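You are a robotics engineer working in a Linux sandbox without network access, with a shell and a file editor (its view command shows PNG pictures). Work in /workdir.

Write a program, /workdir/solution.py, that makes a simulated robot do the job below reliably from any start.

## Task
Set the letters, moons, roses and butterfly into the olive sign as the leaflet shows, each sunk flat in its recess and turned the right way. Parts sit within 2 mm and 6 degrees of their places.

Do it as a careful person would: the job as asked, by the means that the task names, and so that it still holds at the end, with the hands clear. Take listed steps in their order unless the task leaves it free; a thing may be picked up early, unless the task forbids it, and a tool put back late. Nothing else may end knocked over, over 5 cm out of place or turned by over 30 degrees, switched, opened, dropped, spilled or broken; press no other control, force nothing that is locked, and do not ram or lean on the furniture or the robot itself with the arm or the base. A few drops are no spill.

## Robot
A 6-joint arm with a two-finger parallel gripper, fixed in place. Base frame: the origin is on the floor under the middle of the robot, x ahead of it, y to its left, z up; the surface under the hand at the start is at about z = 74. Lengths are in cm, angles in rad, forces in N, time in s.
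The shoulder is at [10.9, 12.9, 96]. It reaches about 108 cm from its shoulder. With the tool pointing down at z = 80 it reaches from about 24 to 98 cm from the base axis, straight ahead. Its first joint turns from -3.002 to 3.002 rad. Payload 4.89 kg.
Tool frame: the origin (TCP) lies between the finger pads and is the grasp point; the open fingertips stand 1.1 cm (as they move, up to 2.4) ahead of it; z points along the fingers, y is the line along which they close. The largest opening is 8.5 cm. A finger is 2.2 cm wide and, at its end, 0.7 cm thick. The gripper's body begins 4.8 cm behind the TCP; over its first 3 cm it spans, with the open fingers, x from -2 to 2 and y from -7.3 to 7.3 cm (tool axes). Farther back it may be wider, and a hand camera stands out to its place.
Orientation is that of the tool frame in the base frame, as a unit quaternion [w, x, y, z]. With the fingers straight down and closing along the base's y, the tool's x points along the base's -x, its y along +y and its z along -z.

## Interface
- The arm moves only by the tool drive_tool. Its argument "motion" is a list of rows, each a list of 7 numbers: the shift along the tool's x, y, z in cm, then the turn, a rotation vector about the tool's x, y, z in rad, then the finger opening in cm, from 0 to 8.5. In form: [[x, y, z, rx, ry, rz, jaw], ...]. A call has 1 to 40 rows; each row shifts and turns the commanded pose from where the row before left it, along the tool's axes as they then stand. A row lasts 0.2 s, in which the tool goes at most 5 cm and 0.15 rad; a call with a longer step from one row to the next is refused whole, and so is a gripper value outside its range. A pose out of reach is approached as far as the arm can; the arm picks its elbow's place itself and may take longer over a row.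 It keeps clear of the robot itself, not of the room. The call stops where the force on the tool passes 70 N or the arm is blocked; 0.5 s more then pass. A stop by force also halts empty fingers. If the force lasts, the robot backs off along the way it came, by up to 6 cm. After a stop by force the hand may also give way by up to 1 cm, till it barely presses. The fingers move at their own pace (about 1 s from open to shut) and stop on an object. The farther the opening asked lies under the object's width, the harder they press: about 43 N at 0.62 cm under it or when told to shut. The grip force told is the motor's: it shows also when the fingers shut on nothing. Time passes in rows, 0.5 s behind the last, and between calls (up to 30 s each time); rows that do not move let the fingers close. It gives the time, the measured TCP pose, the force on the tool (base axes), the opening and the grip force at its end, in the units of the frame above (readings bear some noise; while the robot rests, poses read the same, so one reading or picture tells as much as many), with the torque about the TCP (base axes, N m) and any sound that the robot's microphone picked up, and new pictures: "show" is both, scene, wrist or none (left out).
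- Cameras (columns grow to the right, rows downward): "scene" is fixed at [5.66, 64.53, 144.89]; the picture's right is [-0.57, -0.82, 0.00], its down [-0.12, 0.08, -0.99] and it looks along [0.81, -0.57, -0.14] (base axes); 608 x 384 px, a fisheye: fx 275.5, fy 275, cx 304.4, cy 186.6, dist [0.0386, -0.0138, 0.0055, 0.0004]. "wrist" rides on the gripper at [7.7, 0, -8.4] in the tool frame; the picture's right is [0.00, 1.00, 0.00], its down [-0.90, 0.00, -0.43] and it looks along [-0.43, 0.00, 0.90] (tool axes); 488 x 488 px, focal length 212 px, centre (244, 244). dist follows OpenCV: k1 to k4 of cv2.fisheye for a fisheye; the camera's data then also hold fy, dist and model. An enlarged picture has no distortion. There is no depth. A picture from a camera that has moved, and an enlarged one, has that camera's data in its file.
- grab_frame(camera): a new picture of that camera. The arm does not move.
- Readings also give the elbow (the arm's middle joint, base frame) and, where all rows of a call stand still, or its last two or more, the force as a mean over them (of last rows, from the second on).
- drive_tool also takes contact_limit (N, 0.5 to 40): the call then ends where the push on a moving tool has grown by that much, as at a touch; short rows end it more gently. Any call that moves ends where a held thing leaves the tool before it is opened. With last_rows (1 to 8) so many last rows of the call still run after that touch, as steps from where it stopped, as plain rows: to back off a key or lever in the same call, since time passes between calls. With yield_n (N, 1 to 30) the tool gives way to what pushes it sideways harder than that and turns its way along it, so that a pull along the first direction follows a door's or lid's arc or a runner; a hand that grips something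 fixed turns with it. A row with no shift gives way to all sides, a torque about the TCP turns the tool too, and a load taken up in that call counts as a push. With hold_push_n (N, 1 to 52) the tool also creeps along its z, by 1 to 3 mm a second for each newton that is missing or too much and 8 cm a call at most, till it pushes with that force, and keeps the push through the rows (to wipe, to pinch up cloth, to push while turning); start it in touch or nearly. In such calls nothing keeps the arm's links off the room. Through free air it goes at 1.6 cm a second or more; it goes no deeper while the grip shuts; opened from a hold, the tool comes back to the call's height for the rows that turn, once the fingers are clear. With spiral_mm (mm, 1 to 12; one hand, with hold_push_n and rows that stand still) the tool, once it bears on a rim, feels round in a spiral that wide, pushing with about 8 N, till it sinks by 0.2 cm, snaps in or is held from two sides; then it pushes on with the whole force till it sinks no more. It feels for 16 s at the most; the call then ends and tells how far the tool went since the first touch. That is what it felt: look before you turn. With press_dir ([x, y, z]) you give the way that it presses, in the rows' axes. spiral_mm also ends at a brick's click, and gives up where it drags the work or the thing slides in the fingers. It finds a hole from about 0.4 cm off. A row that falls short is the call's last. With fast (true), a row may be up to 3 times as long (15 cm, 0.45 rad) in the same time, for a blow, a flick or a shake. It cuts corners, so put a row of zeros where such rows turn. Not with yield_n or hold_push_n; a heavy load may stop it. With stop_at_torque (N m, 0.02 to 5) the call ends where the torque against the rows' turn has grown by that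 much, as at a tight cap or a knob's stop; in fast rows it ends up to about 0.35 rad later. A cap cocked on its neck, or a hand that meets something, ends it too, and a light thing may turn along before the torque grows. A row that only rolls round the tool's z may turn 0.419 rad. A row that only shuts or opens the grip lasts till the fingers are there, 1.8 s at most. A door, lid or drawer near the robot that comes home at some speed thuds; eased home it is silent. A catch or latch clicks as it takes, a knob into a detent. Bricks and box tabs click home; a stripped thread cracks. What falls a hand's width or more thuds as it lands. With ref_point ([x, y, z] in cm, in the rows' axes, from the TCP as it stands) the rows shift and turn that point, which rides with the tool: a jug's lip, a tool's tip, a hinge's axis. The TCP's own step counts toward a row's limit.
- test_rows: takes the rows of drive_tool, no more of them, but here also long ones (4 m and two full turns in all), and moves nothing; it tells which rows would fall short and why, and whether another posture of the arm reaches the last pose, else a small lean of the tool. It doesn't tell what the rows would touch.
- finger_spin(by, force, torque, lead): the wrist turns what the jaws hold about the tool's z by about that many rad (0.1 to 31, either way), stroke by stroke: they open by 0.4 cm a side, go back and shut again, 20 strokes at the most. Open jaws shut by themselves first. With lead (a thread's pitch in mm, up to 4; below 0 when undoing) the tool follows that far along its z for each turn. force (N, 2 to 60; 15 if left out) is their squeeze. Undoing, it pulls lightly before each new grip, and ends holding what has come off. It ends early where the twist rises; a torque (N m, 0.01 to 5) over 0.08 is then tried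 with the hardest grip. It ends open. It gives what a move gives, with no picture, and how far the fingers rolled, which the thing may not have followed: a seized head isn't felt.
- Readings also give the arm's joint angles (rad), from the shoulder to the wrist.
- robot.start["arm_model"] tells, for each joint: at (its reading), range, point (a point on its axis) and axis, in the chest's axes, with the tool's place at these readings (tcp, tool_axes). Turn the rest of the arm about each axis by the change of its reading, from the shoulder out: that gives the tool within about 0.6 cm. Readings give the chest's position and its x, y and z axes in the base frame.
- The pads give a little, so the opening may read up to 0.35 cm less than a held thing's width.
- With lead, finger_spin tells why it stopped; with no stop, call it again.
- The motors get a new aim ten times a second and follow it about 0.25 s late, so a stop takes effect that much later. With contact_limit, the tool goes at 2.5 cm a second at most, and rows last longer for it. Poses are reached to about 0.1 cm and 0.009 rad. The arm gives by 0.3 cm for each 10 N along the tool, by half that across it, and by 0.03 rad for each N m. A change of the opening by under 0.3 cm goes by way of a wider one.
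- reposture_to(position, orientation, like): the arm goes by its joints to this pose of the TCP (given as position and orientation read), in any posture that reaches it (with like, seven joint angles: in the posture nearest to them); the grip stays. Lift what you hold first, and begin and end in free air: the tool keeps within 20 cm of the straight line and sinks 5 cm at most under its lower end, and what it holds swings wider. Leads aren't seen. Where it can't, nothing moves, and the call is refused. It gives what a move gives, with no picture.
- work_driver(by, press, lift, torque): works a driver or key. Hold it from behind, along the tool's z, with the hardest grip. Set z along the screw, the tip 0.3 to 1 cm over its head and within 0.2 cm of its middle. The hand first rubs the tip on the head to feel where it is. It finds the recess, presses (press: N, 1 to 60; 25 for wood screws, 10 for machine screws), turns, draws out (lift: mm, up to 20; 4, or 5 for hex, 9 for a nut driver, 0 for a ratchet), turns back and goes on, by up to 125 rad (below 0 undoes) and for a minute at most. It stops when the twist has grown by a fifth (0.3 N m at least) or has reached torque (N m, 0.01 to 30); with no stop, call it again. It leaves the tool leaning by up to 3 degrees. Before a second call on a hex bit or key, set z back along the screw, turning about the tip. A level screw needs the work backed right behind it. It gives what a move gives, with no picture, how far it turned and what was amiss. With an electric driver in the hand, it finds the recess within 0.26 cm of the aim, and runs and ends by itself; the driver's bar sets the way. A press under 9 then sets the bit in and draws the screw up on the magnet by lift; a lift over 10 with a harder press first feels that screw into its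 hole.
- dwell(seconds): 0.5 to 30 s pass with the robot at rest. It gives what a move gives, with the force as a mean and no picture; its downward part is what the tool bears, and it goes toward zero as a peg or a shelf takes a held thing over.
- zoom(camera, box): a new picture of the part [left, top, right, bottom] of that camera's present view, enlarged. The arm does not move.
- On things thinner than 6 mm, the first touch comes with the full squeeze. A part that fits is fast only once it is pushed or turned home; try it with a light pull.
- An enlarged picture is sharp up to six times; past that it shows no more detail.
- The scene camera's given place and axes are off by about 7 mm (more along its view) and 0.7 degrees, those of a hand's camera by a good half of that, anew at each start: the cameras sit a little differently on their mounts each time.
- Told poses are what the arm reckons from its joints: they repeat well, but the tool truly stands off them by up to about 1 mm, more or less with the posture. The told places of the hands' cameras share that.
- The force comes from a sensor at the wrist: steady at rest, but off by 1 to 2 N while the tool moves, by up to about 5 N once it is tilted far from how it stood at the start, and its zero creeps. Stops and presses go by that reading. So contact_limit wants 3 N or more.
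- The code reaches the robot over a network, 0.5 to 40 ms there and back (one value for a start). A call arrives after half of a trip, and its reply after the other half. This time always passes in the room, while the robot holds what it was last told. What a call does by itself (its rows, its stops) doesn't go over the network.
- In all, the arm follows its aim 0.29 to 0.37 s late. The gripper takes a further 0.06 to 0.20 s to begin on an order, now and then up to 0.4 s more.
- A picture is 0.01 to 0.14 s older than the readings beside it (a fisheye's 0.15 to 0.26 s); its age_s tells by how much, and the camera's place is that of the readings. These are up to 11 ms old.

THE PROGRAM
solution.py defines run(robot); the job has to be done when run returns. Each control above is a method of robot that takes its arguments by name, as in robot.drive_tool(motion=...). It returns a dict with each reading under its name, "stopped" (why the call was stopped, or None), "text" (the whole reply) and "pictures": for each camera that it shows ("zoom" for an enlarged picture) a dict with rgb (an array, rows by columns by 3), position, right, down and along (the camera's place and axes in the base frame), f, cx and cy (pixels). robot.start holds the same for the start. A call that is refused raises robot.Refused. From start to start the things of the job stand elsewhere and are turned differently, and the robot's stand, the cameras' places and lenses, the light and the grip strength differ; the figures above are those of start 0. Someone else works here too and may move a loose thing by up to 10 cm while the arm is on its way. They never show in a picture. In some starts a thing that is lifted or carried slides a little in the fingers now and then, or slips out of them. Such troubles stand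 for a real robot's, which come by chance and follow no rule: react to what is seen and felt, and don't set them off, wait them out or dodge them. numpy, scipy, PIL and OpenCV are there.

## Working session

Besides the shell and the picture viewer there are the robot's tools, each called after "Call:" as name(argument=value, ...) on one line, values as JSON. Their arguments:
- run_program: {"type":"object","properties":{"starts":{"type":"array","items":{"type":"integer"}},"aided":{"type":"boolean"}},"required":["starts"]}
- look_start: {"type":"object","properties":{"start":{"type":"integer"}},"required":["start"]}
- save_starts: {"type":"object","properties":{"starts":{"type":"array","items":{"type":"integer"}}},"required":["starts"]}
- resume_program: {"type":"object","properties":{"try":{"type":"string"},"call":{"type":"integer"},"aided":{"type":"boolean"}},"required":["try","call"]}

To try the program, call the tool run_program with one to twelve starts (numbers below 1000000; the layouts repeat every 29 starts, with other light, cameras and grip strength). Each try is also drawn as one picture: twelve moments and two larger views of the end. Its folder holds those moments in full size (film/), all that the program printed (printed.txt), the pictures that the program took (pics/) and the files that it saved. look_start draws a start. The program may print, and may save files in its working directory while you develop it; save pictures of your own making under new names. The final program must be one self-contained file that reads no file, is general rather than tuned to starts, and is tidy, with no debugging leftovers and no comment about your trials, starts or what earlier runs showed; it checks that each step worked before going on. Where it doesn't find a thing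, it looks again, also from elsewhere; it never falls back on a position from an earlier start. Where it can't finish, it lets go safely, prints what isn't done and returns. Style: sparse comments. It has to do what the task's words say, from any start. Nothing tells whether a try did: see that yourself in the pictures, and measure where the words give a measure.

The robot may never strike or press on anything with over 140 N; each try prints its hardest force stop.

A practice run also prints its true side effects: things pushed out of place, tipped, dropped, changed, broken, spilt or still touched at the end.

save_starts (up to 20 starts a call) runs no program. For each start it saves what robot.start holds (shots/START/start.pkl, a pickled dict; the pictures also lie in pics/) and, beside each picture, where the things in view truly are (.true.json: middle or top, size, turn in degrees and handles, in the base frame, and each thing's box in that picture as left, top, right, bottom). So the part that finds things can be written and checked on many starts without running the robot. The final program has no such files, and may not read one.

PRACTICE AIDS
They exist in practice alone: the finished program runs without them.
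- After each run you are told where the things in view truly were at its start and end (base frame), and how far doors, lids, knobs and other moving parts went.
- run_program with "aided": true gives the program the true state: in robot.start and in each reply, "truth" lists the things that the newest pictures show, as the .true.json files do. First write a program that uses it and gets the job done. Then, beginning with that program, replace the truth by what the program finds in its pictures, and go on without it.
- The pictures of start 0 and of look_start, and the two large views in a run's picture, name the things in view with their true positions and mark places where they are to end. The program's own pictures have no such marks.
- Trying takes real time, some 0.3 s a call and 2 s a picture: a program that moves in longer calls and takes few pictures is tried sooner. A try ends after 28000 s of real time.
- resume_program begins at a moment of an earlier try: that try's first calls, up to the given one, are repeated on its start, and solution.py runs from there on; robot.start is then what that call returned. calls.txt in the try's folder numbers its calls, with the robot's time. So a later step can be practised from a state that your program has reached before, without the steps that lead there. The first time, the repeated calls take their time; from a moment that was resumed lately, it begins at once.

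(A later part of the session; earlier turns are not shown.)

```bash
cd /workdir; cat dev/src/d_view.py dev/src/e_shapes.py dev/src/f_sign.py dev/src/k_eye.py
```

```text
# ---------------------------------------------------------------- pictures

TINTS = np.array([(0.33, 1, 0.5), (0.34, 0, -1), (0.33, -1, 0.5)], np.float32)


class View:
    """A picture of the hand's camera, placed in the bench frame."""

    def __init__(self, picture, bench, correction, white=0.0):
        axes = np.stack([picture["right"], picture["down"], picture["along"]], 1)
        self.told = pose(picture["position"], Rotation.from_matrix(axes).as_matrix())
        self.pose = inv(bench) @ self.told @ correction
        self.f = picture["f"]
        self.centre = np.array([picture["cx"], picture["cy"]]) - 0.5
        self.rgb = picture["rgb"]
        self.size = np.array(self.rgb.shape[1::-1])
        self.blur = max(0.8, self.f / 800)
        self.log = np.log(cv2.GaussianBlur(np.float32(self.rgb), (0, 0), self.blur) + 8)
        self.white = white
        self.clear = np.ones(self.rgb.shape[:2], np.float32)

    @property
    def eye(self):
        return self.pose[:3, 3]

    def project(self, points, camera=None):
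        q = apply(inv(self.pose if camera is None else camera), points)
        return q[..., :2] / np.maximum(q[..., 2:], 0.1) * self.f + self.centre

    def cast(self, pixels, z):
        rays = at_height((np.asarray(pixels) - self.centre) / self.f, 1) @ self.pose[:3, :3].T
        return self.eye + rays * (z - self.eye[2]) / np.minimum(rays[..., 2:], -1e-3)

    def scale(self, point):
        """Pixels to the cm at that point."""
        return self.f / ((point - self.eye) @ self.pose[:3, 2])

    def inside(self, pixels, border=0):
        within = ((pixels >= border) & (pixels <= self.size - 1 - border)).all(-1)
        return within & (sample(self.clear, pixels) > 0.5)

    def shows(self, part):
        return self.inside(self.project(apply(part.pose, part.shape.skin))).all()

    def hide(self, points):
        cv2.fillConvexPoly(self.clear, cv2.convexHull(np.int32(np.clip(self.project(points), -5000, 5000))), 0)

    def tint(self, pixels):
        """Brightness, red over blue, and magenta over green; the mat has no tint."""
        return (sample(self.log, pixels) - self.white) @ TINTS


def sample(image, pixels):
    flat = np.clip(pixels, -9, 9999).astype(np.float32).reshape(-1, 2)
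    rows = np.zeros((len(flat) // 512 + 1, 512, 2), np.float32)
    rows.reshape(-1, 2)[:len(flat)] = flat
    values = cv2.remap(image, rows, None, cv2.INTER_LINEAR, borderMode=cv2.BORDER_REPLICATE)
    return values.reshape(-1, *image.shape[2:])[:len(flat)].reshape(pixels.shape[:-1] + image.shape[2:])


def find_edges(view, points, tangents, reach, strength):
    """Searches across edges whose inside lies to the left of their tangents, seen from the camera.

    strength rates every step of a profile of pixels that runs outward. Returns the edges' pixels,
    their normals and their strengths.
    """
    at = view.project(points)
    along = unit(view.project(points + 0.01 * tangents) - at)
    normals = np.c_[-along[:, 1], along[:, 0]]
    half = max(3, int(np.ceil(reach * view.scale(points.mean(0)))))
    steps = np.arange(-half - 4, half + 5)
    pixels = at[:, None] + steps[:, None] * normals[:, None]
    rating = strength(pixels) * view.inside(pixels, 2)
    best = (rating * np.exp(-0.5 * (steps / half) ** 2))[:, 4:-4].argmax(1) + 4
    rows = np.arange(len(best))
    a, b, c = (rating[rows, best + k] for k in (-1, 0, 1))
    offset = steps[best] + np.clip(0.5 * (a - c) / np.minimum(a - 2 * b + c, -1e-6), -1, 1)
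    return at + offset[:, None] * normals, normals, b


def in_sight(view, points, blockers):
    if not (len(blockers) and len(points)):
        return np.ones(len(points), bool)
    rays = points[:, None] + unit(view.eye - points)[:, None] * np.arange(0, 9, 0.25)[:, None]
    return nearest(list(blockers), rays).min(1) > 0.1


def fall(profiles, span=1):
    return np.roll(profiles, span, 1) - np.roll(profiles, -span, 1)


# ---------------------------------------------------------------- the parts

HALF, RELIEF = 0.65, 0.12
OUTLINE, CREASE, MARK = range(3)
FLIP = pose(R=DOWN)


def arc(x, y, a, b, start=0, end=360, turn=0):
    t = np.linspace(start, end, 25) * DEG
    return np.c_[a * np.cos(t), b * np.sin(t)] @ rot_z(turn * DEG)[:2, :2].T + (x, y)


class Shape:
    """A bevelled prism about its middle, with a raised mark on its face."""

    def __init__(self, family, outline, bevel, strokes=(), patches=(), relief=RELIEF):
        self.family, self.outline, self.round = family, outline, len(outline) > 4
        self.half = np.r_[outline.max(0), HALF]
        self.solid = prism(outline, -HALF, HALF + RELIEF)
        self.rim = along_outline(outline, 0.45, 0 if self.round else 0.2)
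        skin = np.vstack([outline, along_outline(outline, 0.25 + self.round)[0]])
        self.skin = np.vstack([at_height(skin * k, z) for k, z in ((1, HALF), (1, 0), (1, -HALF), (0.5, -HALF))])
        mask = np.zeros((401, 401), np.uint8)
        for line in strokes:
            cv2.polylines(mask, [np.int32(np.round(np.array(line) * 100 + 200))], False, 1, 42)
        for patch in patches:
            cv2.fillPoly(mask, [np.int32(np.round(patch * 100 + 200))], 1)
        self.spots = grid(*(np.linspace(-h + 0.2, h - 0.2, 21) for h in self.half[:2]))
        self.spots = self.spots[distance(self.solid[:-2], at_height(self.spots, 0)) < -0.09]
        self.pattern = sample(cv2.GaussianBlur(np.float32(mask), (0, 0), 5), self.spots * 100 + 200)
        self.edges = [*map(np.concatenate, zip(*self.body_edges(bevel), *self.mark_edges(mask, relief)))]

    @staticmethod
    def edge(points, tangents, left, right, length, sort):
        return (*np.broadcast_arrays(points, tangents, left, right),
                np.full(len(points), length), np.full(len(points), sort))

    def body_edges(self, bevel):
        p, n = (at_height(a, 0) for a in self.rim)
        faces = [-UP, n - UP, n, n + UP, UP]
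        rings = [(0.1, -HALF), (0, 0.1 - HALF), (0, HALF - bevel), (bevel, HALF)]
        for (inset, z), lower, upper in zip(rings, faces, faces[1:]):
            yield self.edge(p - inset * n + z * UP, np.cross(UP, n), upper, lower, 0.42, OUTLINE)
        for z in (UP, -UP):
            yield self.edge(p - 0.04 * n + (HALF - 0.04) * z, np.cross(UP, n), z, n, 0.42, CREASE)
        sides = self.solid[:-2, :3]
        for z in (-0.3, 0, 0.3):
            for sort in (OUTLINE,) if self.round else (OUTLINE, CREASE):
                yield self.edge(at_height(self.outline, z), UP, np.roll(sides, 1, 0), sides, 0.35, sort)

    def mark_edges(self, mask, relief):
        slope = np.dstack(np.gradient(cv2.GaussianBlur(np.float32(mask), (0, 0), 4))[::-1])
        for contour in cv2.findContours(mask, cv2.RETR_LIST, cv2.CHAIN_APPROX_NONE)[0]:
            spacing = 12 if self.round else 24
            at = contour[::spacing, 0]
            at = at[sample(mask, at + 10 * unit(sample(slope, at))) > 0]
            p, n = at_height(at / 100 - 2, HALF), at_height(-unit(sample(slope, at)), 0)
            yield self.edge(p, np.cross(UP, n), n, -UP, spacing / 92, MARK)
            yield self.edge(p + relief * UP, np.cross(UP, n), UP, n, spacing / 92, MARK)

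    def seen_edges(self, eye):
        """Which edges show from eye (part's frame), and the sign that puts the part to their left."""
        points, _, left, right, _, sort = self.edges
        sight = unit(eye[..., None, :] - points)
        a, b = np.sum(sight * left, -1), np.sum(sight * right, -1)
        seen = np.where(sort == CREASE, np.minimum(a, b) > 0.2, a * b < 0)
        return seen & ((sort != MARK) | (sight[..., 2] > 0.4)), np.sign(a)


STEM, TOP, BOTTOM = [(-0.65, -0.9), (-0.65, 0.9)], [(-0.65, 0.9), (0.65, 0.9)], [(-0.65, -0.9), (0.65, -0.9)]
LETTERS = {
    "A": [[(-0.65, -0.9), (0, 0.9), (0.65, -0.9)], [(-0.45, -0.36), (0.45, -0.36)]],
    "C": [arc(0.1, 0, 0.75, 0.9, 45, 315)],
    "E": [STEM, TOP, BOTTOM, [(-0.65, 0), (0.39, 0)]],
    "F": [STEM, TOP, [(-0.65, 0), (0.39, 0)]],
    "I": [[(0, -0.9), (0, 0.9)]],
    "N": [STEM + [(0.65, -0.9), (0.65, 0.9)]],
    "O": [arc(0, 0, 0.65, 0.9)],
    "R": [STEM + list(arc(-0.1, 0.41, 0.69, 0.49, 90, -90)) + [(-0.65, -0.08)], [(-0.13, -0.08), (0.65, -0.9)]],
    "S": [[(0.55, 0.71), (0.17, 0.87), (-0.04, 0.89), (-0.37, 0.74), (-0.58, 0.54), (-0.54, 0.37), (-0.26, 0.1),
           (0.34, -0.16), (0.61, -0.41), (0.62, -0.58), (0.23, -0.85), (-0.12, -0.9), (-0.65, -0.69)]],
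    "T": [TOP, [(0, -0.9), (0, 0.9)]],
}
LIT = arc(0, 0, 1.23, 1.23, -90, 90)
MOONS = {"crescent": np.vstack([LIT, arc(0, 0, 0.59, 1.23, 90, -90)]), "half": LIT, "full": arc(0, 0, 1.23, 1.23)}
WINGS = [arc(0.98, 0.55, 0.89, 0.59, turn=38), arc(0.84, -0.665, 0.49, 0.55, turn=-41),
         arc(0, -0.02, 0.2, 0.92), arc(0, -0.1, 0.9, 0.5)]
WINGS += [*map(mirrored, WINGS)]
SHAPES = {"butterfly": Shape("butterfly", rectangle(-2, 2, -1.5, 1.5), 0.08, (), WINGS, 0.06),
          "rose": Shape("rose", circle(1.3, 24), 0.1),
          "tile": Shape("tile", rectangle(-1.3, 1.3, -1.5, 1.5), 0.08),
          "moon": Shape("moon", circle(1.5, 24), 0.1)}
SHAPES |= {kind: Shape("tile", SHAPES["tile"].outline, 0.08, strokes) for kind, strokes in LETTERS.items()}
SHAPES |= {kind: Shape("moon", SHAPES["moon"].outline, 0.1, (), [patch]) for kind, patch in MOONS.items()}


def row(kinds, pitch, y, turns=(0,) * 6):
    return [(kind, pose(((i - (len(kinds) - 1) / 2) * pitch, y, FLOOR + HALF), rot_z(turn * DEG)))
            for i, (kind, turn) in enumerate(zip(kinds, turns))]


PLACES = (row(["butterfly"], 0, 10.2) + row(["rose"] * 2, 10.8, 9.6) + row("FAERIE", 3.9, 5)
          + row(["crescent", "half", "full", "half", "crescent"], 4.8, 0, (0, 0, 0, 180, 180)) + row("TONICS", 3.9, -5))
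UNDIRECTED, REVERSIBLE = ("full", "rose"), ("I", "N", "O")
RECESSES = [prism(SHAPES[kind].outline + place[:2, 3], -9, 9) for kind, place in PLACES]


# ---------------------------------------------------------------- the sign

def spot_sign(view):
    """Best match of the sign's pattern in a picture: its score and its pose."""
    green, yellow = view.log[..., 1] - view.log[..., 0], view.log[..., 1] - view.log[..., 2]
    light = view.log.max(2)
    warm = (light > np.median(light)) & (yellow - green > np.percentile(yellow - green, 60))
    olive = np.minimum(green - np.median(green[warm]) - 0.13, yellow - np.median(yellow[warm]) + 0.15)
    olive = np.clip(olive * 15, -1, 1).astype(np.float32)
    olive[(olive < 0) & (light < np.median(light[warm]) - 0.9)] = 0
    cell, n = 0.4, 91
    corner = view.cast((244, 200), 0)[:2] - 60
    ground = at_height(corner + cell * grid(range(300), range(300))[:, ::-1], 0)
    pixels = view.project(ground)
    plan = (sample(olive, pixels) * view.inside(pixels)).reshape(300, 300)
    xy = at_height(cell * (grid(range(n), range(n))[:, ::-1] - n // 2), 0)
    edge = distance(prism(SIGN, -9, 9), xy)
    hollow = nearest(RECESSES, xy) < 0
    pattern = np.select([hollow, edge < 0, edge < 1.5], [-2, 1, -0.6]).reshape(n, n).astype(np.float32)
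    best = (-1, None)
    for angle in range(0, 360, 3):
        turned = cv2.warpAffine(pattern, cv2.getRotationMatrix2D((n // 2, n // 2), -angle, 1), (n, n))
        _, score, _, where = cv2.minMaxLoc(cv2.matchTemplate(plan, turned, cv2.TM_CCORR))
        if score / np.abs(pattern).sum() > best[0]:
            centre = corner + cell * (np.array(where) + n // 2)
            best = score / np.abs(pattern).sum(), pose(at_height(centre, 0), rot_z(angle * DEG))
    return best


def recess_edges(view, reach, indices, sign=np.eye(4), blockers=()):
    """Matches the borders of the empty recesses' floors: their points, pixels and normals."""
    points, normals = [], []
    for kind, place in (PLACES[i] for i in indices):
        p, n = SHAPES[kind].rim
        points.append(p + place[:2, 3])
        normals.append(n)
    points, normals = apply(sign, at_height(np.vstack(points), 0)), at_height(np.vstack(normals), 0) @ sign[:3, :3].T
    sight = view.eye - points
    slope = -np.sum(sight * normals, 1) / sight[:, 2]
    # The floor is bounded by its own border, by the wall's top or by the chamfer's top.
    borders = np.array([(0.01, FLOOR), (0.035, -0.1), (0.135, 0.0)])
    out, z = borders[(borders[:, 0] + np.outer(slope, borders[:, 1] - FLOOR)).argmin(1)].T
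    points = points + out[:, None] * normals + z[:, None] * UP
    keep = view.inside(view.project(points), 8) & in_sight(view, points, blockers)
    if not keep.any():
        return np.zeros((0, 3)), np.zeros((0, 2)), np.zeros((0, 2))

    def strength(pixels):
        log = sample(view.log, pixels)
        return fall(log[..., 0]) * (fall(log[..., 0] - log[..., 1], 3) > 0.03)

    pixels, across, rating = find_edges(view, points[keep], np.cross(UP, normals[keep]), reach, strength)
    good = rating > 0.08
    return points[keep][good], pixels[good], across[good]


def calibrate(views, bench, correction, height=SIGN_HEIGHT):
    """Fits the sign's pose and the camera's place on the hand to views of the empty sign."""
    for reach in (0.9, 0.6, 0.3, 0.15, 0.1):
        for view in views:
            view.pose = inv(bench) @ view.told @ correction
        found = [recess_edges(view, reach, range(len(PLACES))) for view in views]

        def moved(x):
            return (bench @ pose(x[..., :3], rot_z(x[..., 3])),
                    correction @ pose(x[..., 4:7], rot(x[..., 7:])))

        def misfit(x):
            frame, camera = moved(x)
            return np.hstack([np.sum((v.project(p, inv(frame) @ v.told @ camera) - q) * n, -1)
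                              for v, (p, q, n) in zip(views, found)])

        centre = np.r_[0, 0, height - bench[2, 3], 0, -correction[:3, 3], -rotvec(correction[:3, :3])]
        x = least_squares(misfit, [2, 2, 0.02, 0.1, 0.4, 0.4, 0.4, 0.01, 0.01, 0.01], 0.3 + 3 * reach, centre)
        matched = np.sum(np.abs(misfit(x[None])) < 1) / len(views)
        bench, correction = moved(x)
    return bench, correction, matched / sum(len(SHAPES[kind].rim[0]) for kind, _ in PLACES)


def track_sign(views, sign, placed, blockers):
    """The sign has some play between its stops; its recesses and the parts in them show where it is."""
    empty, before = [i for i in range(len(PLACES)) if i not in placed], sign
    for reach in (0.6, 0.3, 0.15, 0.1):
        parts = [Part(PLACES[i][0], sign @ T) for i, T in placed.items()]
        found = []
        for view in views:
            if empty:
                found.append((view, *recess_edges(view, reach, empty, sign, [*blockers, *(p.solid for p in parts)]), 1))
            for part in parts:
                if view.inside(view.project(part.at[None]))[0]:
                    _, points, pixels, normals, clear = part_edges(view, part.shape, part.pose, reach, SCREENS + blockers)
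                    found.append((view, apply(part.pose, points), pixels, normals, 0.4 * clear))

        if not found:
            break

        def moved(x):
            return pose(at_height(x[..., :2], 0), rot_z(x[..., 2]))

        def misfit(x):
            return np.hstack([w * np.sum((v.project(apply(moved(x), p)) - q) * n, -1) / v.scale(v.cast(v.size / 2, 0))
                              for v, p, q, n, w in found])

        back = before @ inv(sign)
        centre = np.r_[back[:2, 3], rotvec(back[:3, :3])[2]]
        sign = moved(least_squares(misfit, (0.1, 0.1, 0.6 * DEG), 0.01 + reach / 6, centre)) @ sign
    return sign


def mat_colour(views):
    """The mat's log colour beside the sign, by which all colours are judged."""
    points = at_height(grid(np.arange(-22, 22, 0.5), np.arange(-12, 17, 0.5)), MAT)
    points = points[distance(GROUND[2], points) > 2]
    log = np.vstack([sample(v.log, v.project(points))[v.inside(v.project(points), 2)] for v in views])
    unclipped = log.max(1) < max(np.log(250), np.percentile(log.max(1), 5))
    return np.median((log - log.mean(1, keepdims=True))[unclipped], 0)


# ---------------------------------------------------------------- looking

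class Trouble(Exception):
    """A step did not work; the part is looked for and tried anew."""


class Eye:
    """The hand's camera: where to hold it, and what it then shows."""

    def __init__(self, robot, arm):
        self.robot, self.arm = robot, arm
        self.correction, self.white = np.eye(4), 0.0
        self.wide = View(robot.start["pictures"]["wrist"], arm.bench, self.correction)
        self.told_mount = inv(arm.told()) @ self.wide.told

    @property
    def mount(self):
        return self.told_mount @ self.correction

    def whole(self):
        return View(self.robot.grab_frame(camera="wrist")["pictures"]["wrist"], self.arm.bench, self.correction)

    def zoom(self, target, radius):
        """An enlarged picture of the ground within radius of target."""
        pixels = self.wide.project(target + at_height(circle(radius, 12), 0), self.arm.tool @ self.mount)
        low, high = np.clip([pixels.min(0), pixels.max(0)], 0, self.wide.size)
        side = int(np.clip((high - low).max(), self.wide.size.min() / 6 + 1, self.wide.size.min()))
        left, top = np.clip((low + high - side) / 2, 0, self.wide.size - side).astype(int).tolist()
        reply = self.robot.zoom(camera="wrist", box=[left, top, left + side, top + side])
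        view = View(reply["pictures"]["zoom"], self.arm.bench, self.correction, self.white)
        view.tool = view.pose @ inv(self.mount)
        gap = self.arm.reading["finger_gap"]
        finger = grid((-1.2, 1.2), gap / 2 + np.array([-0.08, 1]), fingertip(gap) + np.array([0.1, -4]))
        links = grid((-1.7, 1.7), gap / 2 + np.array([0.3, 4]), fingertip(gap) - np.array([3.5, 7]))
        for side in (1, -1):
            for points in (finger, links):
                view.hide(apply(view.tool, points * (1, side, 1)))
        return view

    def viewpoints(self, target, direction, away, radius, others):
        """Tool poses that show target, clear of the fingers, from about that direction; best first."""
        free = max(30 * DEG - np.arctan(radius / away), 0)
        offsets = [a for a in np.arange(-21, 22, 7) * DEG if abs(a) <= free]
        yaw, lean, across, down = grid(np.arange(0, 360, 22.5 if free > 7 * DEG else 90) * DEG,
                                       np.arange(-12, 61, 12) * DEG, offsets, offsets).T
        R = rot_z(yaw) @ rot(np.outer(lean, (0, -1, 0))) @ DOWN
        rays = unit(np.c_[np.tan(across), np.tan(down - 20 * DEG), np.ones(len(R))]) @ self.mount[:3, :3].T
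        sides = -(R @ rays[..., None])[..., 0]
        T = pose(target + away * sides - R @ self.mount[:3, 3], R)
        spare, unwound, _ = self.arm.posture(T)
        cost = (3 * np.arccos(np.clip(sides @ direction, -1, 1)) + 0.5 * (np.abs(lean) + np.abs(across))
                + 0.3 * np.abs(unwound - self.arm.posture(self.arm.tool)[1]))
        order = np.flatnonzero(spare > 1.5)
        sight = target + sides[order, None] * np.arange(1.5, away, 1.5)[:, None]
        order = order[np.argsort(cost[order] + 2 * (nearest(FURNITURE, sight).min(1) < 1.2))]
        for first in range(0, len(order), 40):
            some = T[order[first:first + 40]]
            yield from some[np.min(self.arm.room(some, 8.5, others), 0) > 2]

    def look(self, target, direction=UP, away=19.0, radius=3.6, others=()):
        for T, _ in zip(self.viewpoints(target, direction, away, radius, others), range(6)):
            stops = self.arm.route(T, 8.5, others)
            if stops and not self.arm.move(*stops, gap=8.5):
                return self.zoom(target, radius)
        return None

    def find_sign(self):
        """Finds the sign, makes it the bench frame and calibrates the camera on it."""
        arm = self.arm
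        start = arm.tool
        lookout = np.array([*start[:2, 3], max(start[2, 3], 33)])
        score, sign = spot_sign(self.wide)
        bench = arm.bench @ sign
        turns = [(-25, 0), (-25, 60), (-25, -60), (-10, 120), (-10, -120), (15, 0), (15, 60), (15, -60)]
        for lean, yaw in turns:
            if score > 0.45:
                break
            ahead = np.arctan2(*(lookout - arm.base)[1::-1])
            arm.move(pose(lookout, rot_z(ahead + yaw * DEG) @ rot((0, -lean * DEG, 0)) @ DOWN), gap=8.5)
            rating, sign = spot_sign(self.whole())
            if rating > score:
                score, bench = rating, arm.bench @ sign
        if score < 0.25:
            return False
        arm.bench = bench
        views = []
        for x, y, yaw in ((0, 1, 0), (-7, 5, 90), (7, 5, 90), (0, 1, 180))[::1 if arm.tool[0, 3] < 0 else -1]:
            goal = pose((x, y, 14), rot_z(yaw * DEG) @ DOWN)
            arm.move(*(arm.route(goal, 8.5) or [goal]), gap=8.5)
            views.append(self.zoom(np.array([0, 2.5, 0]), 13))
        arm.bench, self.correction, matched = calibrate(views, arm.bench, self.correction)
        if matched < 0.4:
            return False
        self.white = mat_colour(views)
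        band = pose((0, -2.5, fingertip(0)), rot_z(180 * DEG) @ DOWN)
        arm.move(shifted(band, 4 * UP), gap=0, rest=0)
        arm.move(shifted(band, 0.8 * UP), step=1.5)
        if arm.move(shifted(band, -0.8 * UP), step=0.1, rest=0, contact_limit=4):
            height = arm.told()[2, 3] - fingertip(0)
            arm.bench, self.correction, matched = calibrate(views, arm.bench, self.correction, height)
        arm.move(shifted(band, 6 * UP), step=3, rest=0)
        return True
```

```bash
cd /workdir; cat dev/src/m_job.py
```

```text
# ---------------------------------------------------------------- keeping track of the parts

MIDDLE = np.array([0, 2.5, 0])


class Stock:
    """Where the parts are: loose, or placed in the sign."""

    def __init__(self, arm, eye):
        self.arm, self.eye = arm, eye
        self.sign = np.eye(4)
        self.loose, self.placed = [], {}
        self.doubts, self.ghosts, self.failed = [], [], []
        self.ground = np.array([(x, y, ground_level(np.array([x, y, 0.0])) + 1)
                                for x, y in grid(range(-62, 63, 2), range(-38, 39, 2))])
        outside = np.maximum(distance(prism(rectangle(-40, 36, -26, 32), -9, 9), self.ground), 0)
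        self.likely = np.exp(-outside / 5) * (nearest(FURNITURE, self.ground) > 0.8)
        self.unseen = self.likely.copy()

    def part_in(self, index):
        return Part(PLACES[index][0], self.sign @ self.placed[index], 9, plain=False)

    @property
    def seated(self):
        return [self.part_in(index).solid for index in self.placed]

    def obstacles(self, but=None):
        return [part.solid for part in self.loose if part is not but] + self.seated

    def wanted(self):
        return Counter(kind for index, (kind, _) in enumerate(PLACES) if index not in self.placed)

    def at_hand(self):
        return Counter(part.kind for part in self.loose)

    def failures(self, part):
        return sum(np.linalg.norm(T[:3, 3] - part.at) < 3.5 for T in self.failed)

    def forget(self, part):
        self.loose = [p for p in self.loose if p is not part]

    def enter(self, part):
        self.loose = [p for p in self.loose if np.linalg.norm(p.at - part.at) > 2] + [part]

    def doubt(self, point, look=True):
        close = np.linalg.norm((self.ground - point)[:, :2], axis=1) < 13
        self.unseen[close & (self.likely > 0)] = 3
        if look:
            self.doubts.append(self.ground[np.linalg.norm(self.ground - point, axis=1).argmin()])

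    def track(self, views, blockers=()):
        lying = [p.solid for p in self.loose if distance(GROUND[2], p.at) < 3]
        self.sign = track_sign(views, self.sign, self.placed, [*lying, *blockers])

    def adopt(self, part):
        """Counts the part as placed if it sits in a recess of its own."""
        for index, (kind, place) in enumerate(PLACES):
            if index not in self.placed and sits(index, part, self.sign):
                self.placed[index] = most_alike(kind, inv(self.sign) @ part.pose, place)
                self.forget(part)
                return True
        return False

    def unplace(self, index):
        part = self.part_in(index)
        del self.placed[index]
        self.enter(part)
        return part

    def scan(self, target, extent, direction=UP):
        view = self.eye.look(target, direction, 15 + 1.3 * extent, 5 + extent, self.obstacles())
        if view is None:
            return
        if any(view.shows(self.part_in(index)) for index in self.placed):
            self.track([view])
        for index, part in [(index, self.part_in(index)) for index in self.placed]:
            if view.shows(part) and agreement([view], part.shape, part.pose)[1] < 0.45:
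                log(f"scan doubts {index}", view)
                self.unplace(index)
        for part in parts_in(view, self.seated):
            if part.kind != part.family or all(np.linalg.norm(part.at - at) > 1.5 for at in self.ghosts):
                self.loose = merged(self.loose, part)
        rings = view.project(self.ground[:, None] + at_height(circle(2.2, 6), 0))
        shown = view.inside(rings).all(1) & (view.scale(self.ground) > 7) & (unit(view.eye - self.ground)[:, 2] > 0.6)
        self.unseen[shown] *= ~in_sight(view, self.ground[shown], FURNITURE)

    def search(self, least, direction=UP, cells=13):
        """Looks at the likeliest stretch of the table not yet seen; False if none is worth it."""
        unseen = self.unseen.reshape(63, 39)
        gain = cv2.boxFilter(unseen, -1, (cells, cells), normalize=False, borderType=cv2.BORDER_CONSTANT)
        gain += 0.01 * cv2.GaussianBlur(unseen, (0, 0), 3)
        if gain.max() < least:
            return False
        target, before = self.ground[gain.argmax()], self.unseen.sum()
        away = np.abs(self.ground - target).max(1)
        box = away < cells
        self.scan(target, away[box & (self.unseen >= 0.02 * self.unseen[box].max())].max(), direction)
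        if before - self.unseen.sum() < 0.25 * gain.max():
            self.unseen[box] *= 0.3
        return True

    def review(self):
        """Looks again where there was trouble, and closely at whatever lies on the sign."""
        while self.doubts:
            self.scan(self.doubts.pop(), 8)
        for part in [p for p in self.loose if not p.views and distance(GROUND[2][:-2], p.at) < 0]:
            if part in self.loose:
                self.study(part)

    def study(self, part):
        """Looks at a part from near by, and from a second side unless it plainly lies flat."""
        self.forget(part)
        others = self.obstacles() + [part.solid]
        views = [self.eye.look(part.at, radius=4.5, others=others)]
        seeds = [(family, seed) for _, family, seed in colour_spots(views[0], self.seated)
                 if np.linalg.norm((seed - part.at)[:2]) < 2.6] if views[0] else []
        found = max(filter(None, (examine(views, seed, family, self.seated) for family, seed in seeds)),
                    key=lambda p: p.score, default=None)
        for turn in range(3):
            if found is None or (found.sided and (turn or is_plain(found))):
                break
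            side = unit((found.pose[:3, 2] + 0.1 * unit(self.arm.base - found.at)) * (1, 1, 0))
            if not found.sided:
                front, back = nearest(FURNITURE, found.at + np.outer((3, -3), side))
                side *= (-1) ** (turn + (back > front))
            view = self.eye.look(found.at, unit(side + 1.1 * UP), radius=4.5, others=others)
            if view:
                views.append(view)
                found = examine(views, found.at, found.family, self.seated) or found
        note(f"study {part.kind} {part.at.round(1)} -> " + (f"{found.kind} {found.at.round(2)} tilt {tilt(found.pose) / DEG:.0f} fit {found.fit:.2f} n {len(views)}" if found else "none"))
        if found is None:
            if part.kind != part.family and all(np.linalg.norm(part.at - at) > 1.5 for at in self.ghosts):
                self.doubt(part.at, look=False)
            self.ghosts.append(part.at)
            return
        found.views = views
        self.enter(found)
        if distance(GROUND[2][:-2], found.at) < 0:
            self.track(views)
            self.adopt(found)

    def confirm(self, part, view):
        """The part as a picture from just above the grasp shows it."""
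        seen = examine([view], part.at, part.family, self.seated)
        earlier = [] if is_plain(part) else part.views
        T = align_resting(earlier + [view], part.shape, part.pose, (0.3, 0.2, 0.1, 0.1)[bool(earlier):])
        kind, T, sided = (part.kind, T, part.sided) if earlier else read_face([view], part.family, T)
        T = align_resting(earlier + [view], SHAPES[kind], T, (0.1, 0.1))
        score, fit = agreement([view], SHAPES[kind], T)
        if fit > 0.5 and (seen is None or fit > seen.fit - (0.25 if earlier else 0.08)):
            seen = Part(kind, T, score, fit, sided, not earlier)
            seen.views = part.views
        self.forget(part)
        if seen is None:
            self.doubt(part.at)
            raise Trouble("the part is gone")
        if seen.kind == part.kind:
            seen.pose = most_alike(seen.kind, seen.pose, part.pose)
        self.enter(seen)
        if seen.kind != part.kind or not is_known(seen):
            raise Trouble("the part lies otherwise than thought")
        return seen

    def find(self, index):
        """A loose part for that recess, or one that may be it and has to be turned over."""
        kind = PLACES[index][0]
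        family, slants, way = SHAPES[kind].family, [(0, -0.4, 1), (0.4, 0.2, 1)], (UP, 13)
        for _ in range(150):
            if index in self.placed:
                break
            kin = sorted((p for p in self.loose if p.family == family), key=lambda p: self.failures(p) - 0.1 * p.score)
            matches = [p for p in kin if p.kind == kind]
            unread = [p for p in kin if p.kind == family and not p.views]
            hidden = [p for p in kin if p.kind == family and p.views and p.fit > 0.6 and self.failures(p) < 3]
            spare = [p for p in kin if not p.views and (self.at_hand() - self.wanted())[p.kind]]
            if matches and is_known(matches[0]):
                return matches[0]
            if matches or (unread and unread[0].score > 4):
                self.study((matches or unread)[0])
            elif self.search(3, *way):
                continue
            elif spare or unread:
                self.study((spare or unread)[0])
            elif hidden:
                return hidden[0]
            elif not self.search(0.2, *way):
                if not slants:
                    break
                way, self.unseen, self.ghosts = (unit(np.array(slants.pop(0))), 9), self.likely.copy(), []
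        return None

    def inspect(self, index, views):
        """Counts the part in a recess as placed if the pictures bear that out, else looks into it."""
        kind, place = PLACES[index]
        shape, fits = SHAPES[kind], []
        self.placed.pop(index, None)
        for give, handicap in ((0.001, 0), (0.1, 0.08))[:len(views)]:
            T = self.sign @ place
            for reach in (0.3, 0.2, 0.1, 0.1):
                T = align(views, shape, T, reach, (0.3, 0.3, 3 * give, give, give, 0.2))
            fits.append((agreement(views, shape, T)[1] - handicap, T))
        fit, T = max(fits, key=lambda entry: entry[0])
        read, facing, _ = read_face(views, shape.family, T)
        step = inv(self.sign @ place) @ T
        log(f"chk {index} {kind} {read} fit {fit:.2f} off {step[:3, 3].round(2)} tilt {tilt(T) / DEG:.1f} turn {rotvec(step[:3, :3])[2] / DEG:.1f} n {len(views)} gain {fits[-1][0] - fits[0][0]:.2f}", views[0], Part(kind, T))
        same = read == kind and np.trace(inv(T) @ most_alike(kind, facing, T)) > 3.5
        if not (fit > 0.55 and same and self.adopt(Part(kind, T))):
            self.study(Part(kind, T, plain=False))

    def verify(self):
        """Checks every placed part from two sides."""
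        sides = []
        for y in (-0.4, 0.4):
            if self.eye.look(MIDDLE, unit(np.array([0, y, 1])), 26, 13, self.obstacles()):
                sides.append([self.eye.zoom(MIDDLE + at, 8.5) for at in grid((-5.5, 5.5), (-4, 4), [0])])
        self.track(sum(sides, []))
        for index in sorted(self.placed):
            part = self.part_in(index)
            views = [view for side in sides for view in [v for v in side if v.shows(part)][:1]]
            if views:
                self.inspect(index, views)
            else:
                self.study(self.unplace(index))


# ---------------------------------------------------------------- the job

class Job:
    def __init__(self, robot):
        self.robot, self.arm = robot, Arm(robot)
        self.eye = Eye(robot, self.arm)
        self.stock = Stock(self.arm, self.eye)
        self.held, self.width = None, 0.0

    def is_holding(self):
        return self.held is not None and self.arm.reading["finger_gap"] > self.width - 0.5

    def follow(self, path, **options):
        stopped = self.arm.follow(path, **options)
        if self.held and not self.is_holding():
            raise Trouble("the part slipped out")
        if stopped and not {"contact_limit", "spiral_mm"} & set(options):
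            raise Trouble("stopped on the way")
        return stopped

    def move(self, goal, step, **options):
        return self.follow(self.arm.path([goal], step), **options)

    def travel(self, goal, gap=None, but=None, in_hand=None):
        load = None if in_hand is None else apply(in_hand, self.held.shape.skin[::3])
        stops = self.arm.route(goal, self.arm.reading["finger_gap"] if gap is None else gap, self.stock.obstacles(but), load)
        if stops is None:
            raise Trouble("no clear way")
        self.follow(self.arm.path(stops), gap=gap)

    def let_go(self, gap):
        """Opens the fingers and draws them back."""
        arm = self.arm
        arm.grip(gap)
        self.held = None
        arm.move(backed(arm.goal, HOVER), step=1.5)

    def pick(self, part, index, grasp):
        """Grips the part and lifts it; returns the grasp used and the part's pose in the hand."""
        arm, stock = self.arm, self.stock
        stock.failed.append(part.pose @ grasp.in_part)
        for _ in range(3):
            self.travel(backed(part.pose @ grasp.in_part, HOVER), grasp.opening, part)
            before, part = part, stock.confirm(part, self.eye.zoom(part.at, 4.5))
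            tool, others = part.pose @ grasp.in_part, stock.obstacles(part)
            same = np.linalg.norm(rotvec((inv(before.pose) @ part.pose)[:3, :3])) < 8 * DEG
            if same and leeway(arm, tool[None], grasp.width, grasp.opening, others)[0] > -0.05:
                break
            grasp = plan_grasp(arm, part, index, others, stock.failed[:-1])
            if grasp is None:
                raise Trouble("no room for the fingers")
        else:
            raise Trouble("the part keeps changing")
        note(f"pick {index} {part.kind} at {part.at.round(1)} tilt {tilt(part.pose) / DEG:.0f} yaw {np.arctan2(part.pose[1, 0], part.pose[0, 0]) / DEG:.1f} direct {grasp.direct} lean {180 - tilt(tool) / DEG:.0f}")
        stock.forget(part)
        if self.move(tool, 0.5, contact_limit=6) and np.linalg.norm((arm.tool - tool)[:3, 3]) > 0.2:
            raise Trouble("the fingers met something")
        gap = arm.grip(grasp.width - 0.75)
        if not grasp.width - 0.4 < gap < max(grasp.width + 0.2, grasp.opening - 0.8 - grasp.direct):
            stock.ghosts.append(part.at)
            raise Trouble(f"the fingers shut to {gap:.1f} cm")
        self.held, self.width = part, grasp.width
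        in_hand = pose((inv(arm.tool) @ part.pose)[:3, 3] * (1, 0, 1), grasp.in_part[:3, :3].T)
        rise = shifted(tool, 2.5 * UP)
        if min(arm.room(rise, grasp.width, stock.obstacles())[1:]) < 0.2 or arm.posture(rise)[0] < 0.3:
            rise = backed(tool, 3.5)
        self.move(rise, 1.0, rest=0)
        stock.failed.pop()
        return grasp, in_hand

    def lay_down(self, goal, in_hand, opening):
        part, tool = self.held, goal @ inv(in_hand)
        self.travel(shifted(tool, 2.5 * UP), in_hand=in_hand)
        self.move(shifted(tool, -0.5 * UP), 0.3, rest=0, contact_limit=4)
        self.let_go(opening)
        self.stock.study(Part(part.kind, goal, plain=False))

    def drag(self, part, tool, way):
        arm, stock = self.arm, self.stock
        self.travel(backed(tool, HOVER), 0, part)
        stock.forget(part)
        self.move(shifted(tool, 0.8 * UP), 0.5, rest=0, contact_limit=4)
        if self.move(shifted(tool, -0.5 * UP), 0.15, rest=0, contact_limit=4):
            note(f"drag {part.kind} {part.at.round(1)} way {way.round(1)} lean {180 - tilt(tool) / DEG:.0f} at {(self.arm.tool - tool)[:3, 3].round(2)} F {self.arm.reading['force']}")
            self.move(shifted(arm.goal, -0.15 * UP), 0.2, rest=0)
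            self.move(shifted(arm.goal, way), 0.4)
            note(f"  F {self.arm.reading['force']}")
        self.move(backed(arm.goal, HOVER), 1.5, rest=0)
        stock.doubt(part.at + 0.7 * way)

    def insert(self, index, in_hand):
        arm, stock, part, width = self.arm, self.stock, self.held, self.width
        goal, trusted = goal_for(index, inv(in_hand)), 0.04
        self.travel(shifted(stock.sign @ goal @ inv(in_hand), 2.9 * UP), in_hand=in_hand)
        for _ in range(4):
            view = self.eye.zoom(goal[:3, 3] + UP, 5)
            before, (in_hand, fit) = in_hand, pose_in_hand(view, part.shape, in_hand, trusted)
            carried = Part(part.kind, view.tool @ in_hand)
            log(f"ins {index} {part.kind} fit {fit:.2f} moved {(in_hand - before)[:3, 3].round(2)} {(rotvec(in_hand[:3, :3] @ before[:3, :3].T) / DEG).round(1)}", view, carried)
            if fit < 0.45:
                raise Trouble("the part sits badly in the fingers")
            view.hide(apply(carried.pose, 1.05 * part.shape.skin))
            stock.track([view])
            tool = stock.sign @ goal @ inv(in_hand)
            # Where the part has slid deeper into the fingers, they reach the sign first.
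            short = max(0, -apply(tool, finger_points(width))[:, 2].min())
            if short > 0.15 or leeway(arm, shifted(tool, 0.3 * UP)[None], width, width + RELEASE, stock.seated)[0] < -0.2:
                raise Trouble("the part sits badly in the fingers")
            height = self.seat(shifted(tool, short * UP))
            if height < 0.13:
                self.let_go(width + RELEASE)
                return self.check(index)
            if height > 0.9:
                raise Trouble("something lies in the way")
            if height > 0.3:
                in_hand, trusted = shifted(in_hand, (height + FLOOR) * -UP @ tool[:3, :3]), 0.02
            self.move(shifted(stock.sign @ goal @ inv(in_hand), 2.9 * UP), 1.0)
        raise Trouble("the part does not go in")

    def seat(self, tool):
        """Lowers the held part into its recess; returns how far above the floor it stays."""
        arm = self.arm
        if self.move(shifted(tool, 0.75 * UP), 0.5, rest=3, contact_limit=6):
            return (arm.tool - tool)[2, 3]
        aim = shifted(tool, np.clip(tool - arm.tool, -0.1, 0.1)[:3, 3] * (0.7, 0.7, 0))
        self.move(shifted(aim, -0.6 * UP), 0.12, rest=0, contact_limit=6)
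        text = f"  sign {self.stock.sign[:2, 3].round(2)} {rotvec(self.stock.sign[:3, :3])[2] / DEG:.1f} land {(arm.tool - tool)[:3, 3].round(2)}"
        if 0.05 < (arm.tool - tool)[2, 3] < 0.6:
            self.move(arm.goal, 1.0, hold_push_n=14, spiral_mm=5, press_dir=(-UP @ tool[:3, :3]).tolist())
            text += f" spiral {(arm.tool - tool)[:3, 3].round(2)} {str(arm.reading['stopped'])[18:50]}"
        note(text)
        return (arm.tool - tool)[2, 3]

    def check(self, index):
        """A moon's turn is judged from straight above, where its raised face looks true."""
        kind, place = PLACES[index]
        above = kind in ("crescent", "half") and self.eye.look(place[:3, 3], UP, 17, 5.5, self.stock.obstacles())
        view = above or self.eye.zoom(place[:3, 3], 5.5)
        self.stock.track([view], [Part(kind, self.stock.sign @ place).solid])
        self.stock.inspect(index, [view])

    def recover(self):
        """After trouble: puts down what is held, gets the fingers clear and doubts what lies below."""
        arm, stock = self.arm, self.stock
        if self.is_holding():
            stock.doubt(arm.tool[:3, 3])
            tool = pose(free_spots(arm, self.held, stock.obstacles())[0] + 3.2 * UP, arm.tool[:3, :3])
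            try:
                self.move(backed(arm.tool, 2), 1.0, rest=0)
                self.travel(shifted(tool, 3 * UP))
                self.move(shifted(tool, -1.5 * UP), 0.3, rest=0, contact_limit=4)
            except Trouble:
                pass
        tips = apply(arm.tool, 2.4 * UP[None])[0]
        if self.held or tips[2] < ground_level(tips) + 2.5:
            stock.doubt(tips)
            self.let_go(max(arm.gap, arm.reading["finger_gap"] + 0.8))

    def advance(self, part, index):
        """Takes the part to its recess, or first moves it or what is in its way."""
        stock = self.stock
        in_way = [p for p in stock.loose if p is not part and distance(RECESSES[index], p.at) < 2.8]
        around = sorted(stock.loose, key=lambda p: np.linalg.norm(p.at - part.at))
        for other in in_way + [p for p in around if np.linalg.norm(p.at - part.at) < 7]:
            if not is_known(other):
                return stock.study(other)
            recess = index if other is part else None
            grasp = plan_grasp(self.arm, other, recess, stock.obstacles(other), stock.failed)
            if grasp:
                grasp, in_hand = self.pick(other, recess, grasp)
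                return self.insert(index, in_hand) if grasp.direct else self.lay_down(grasp.goal, in_hand, grasp.opening)
        hemming = [i for i in stock.placed if distance(RECESSES[i], part.at) < 3]
        note(f"{index} no room at {part.at.round(1)} tilt {tilt(part.pose) / DEG:.0f}")
        if hemming and len(part.views) > 1:
            stock.unplace(hemming[0]).views = part.views
        elif not hemming and (plan := plan_drag(self.arm, part, stock.obstacles(part))):
            self.drag(part, *plan)
        else:
            stock.failed.append(part.pose)
            stock.study(part)

    def fill(self, index):
        for _ in range(10):
            try:
                self.stock.review()
                part = self.stock.find(index)
                if part is None:
                    return
                self.advance(part, index)
            except (Trouble, self.robot.Refused) as trouble:
                note(f"TROUBLE {index}: {trouble} ({str(self.arm.reading['stopped'])[:40]})")
                self.recover()

    def run(self):
        stock = self.stock
        if not (self.eye.find_sign() or self.eye.find_sign()):
            raise Trouble("the sign was not found")
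        while stock.wanted() - stock.at_hand() and stock.search(12):
            pass
        note(f"survey missing {dict(stock.wanted() - stock.at_hand())} extra {dict(stock.at_hand() - stock.wanted())}")
        for _ in range(3):
            for index in range(len(PLACES)):
                self.fill(index)
            stock.verify()
            if not stock.wanted():
                break


def run(robot):
    job = Job(robot)
    try:
        job.run()
    except Exception as error:
        print(f"Stopped: {error}")
        with contextlib.suppress(robot.Refused):
            job.recover()
    left = ", ".join(job.stock.wanted().elements())
    print(f"Not set in: {left}" if left else "All parts are set in.")
```

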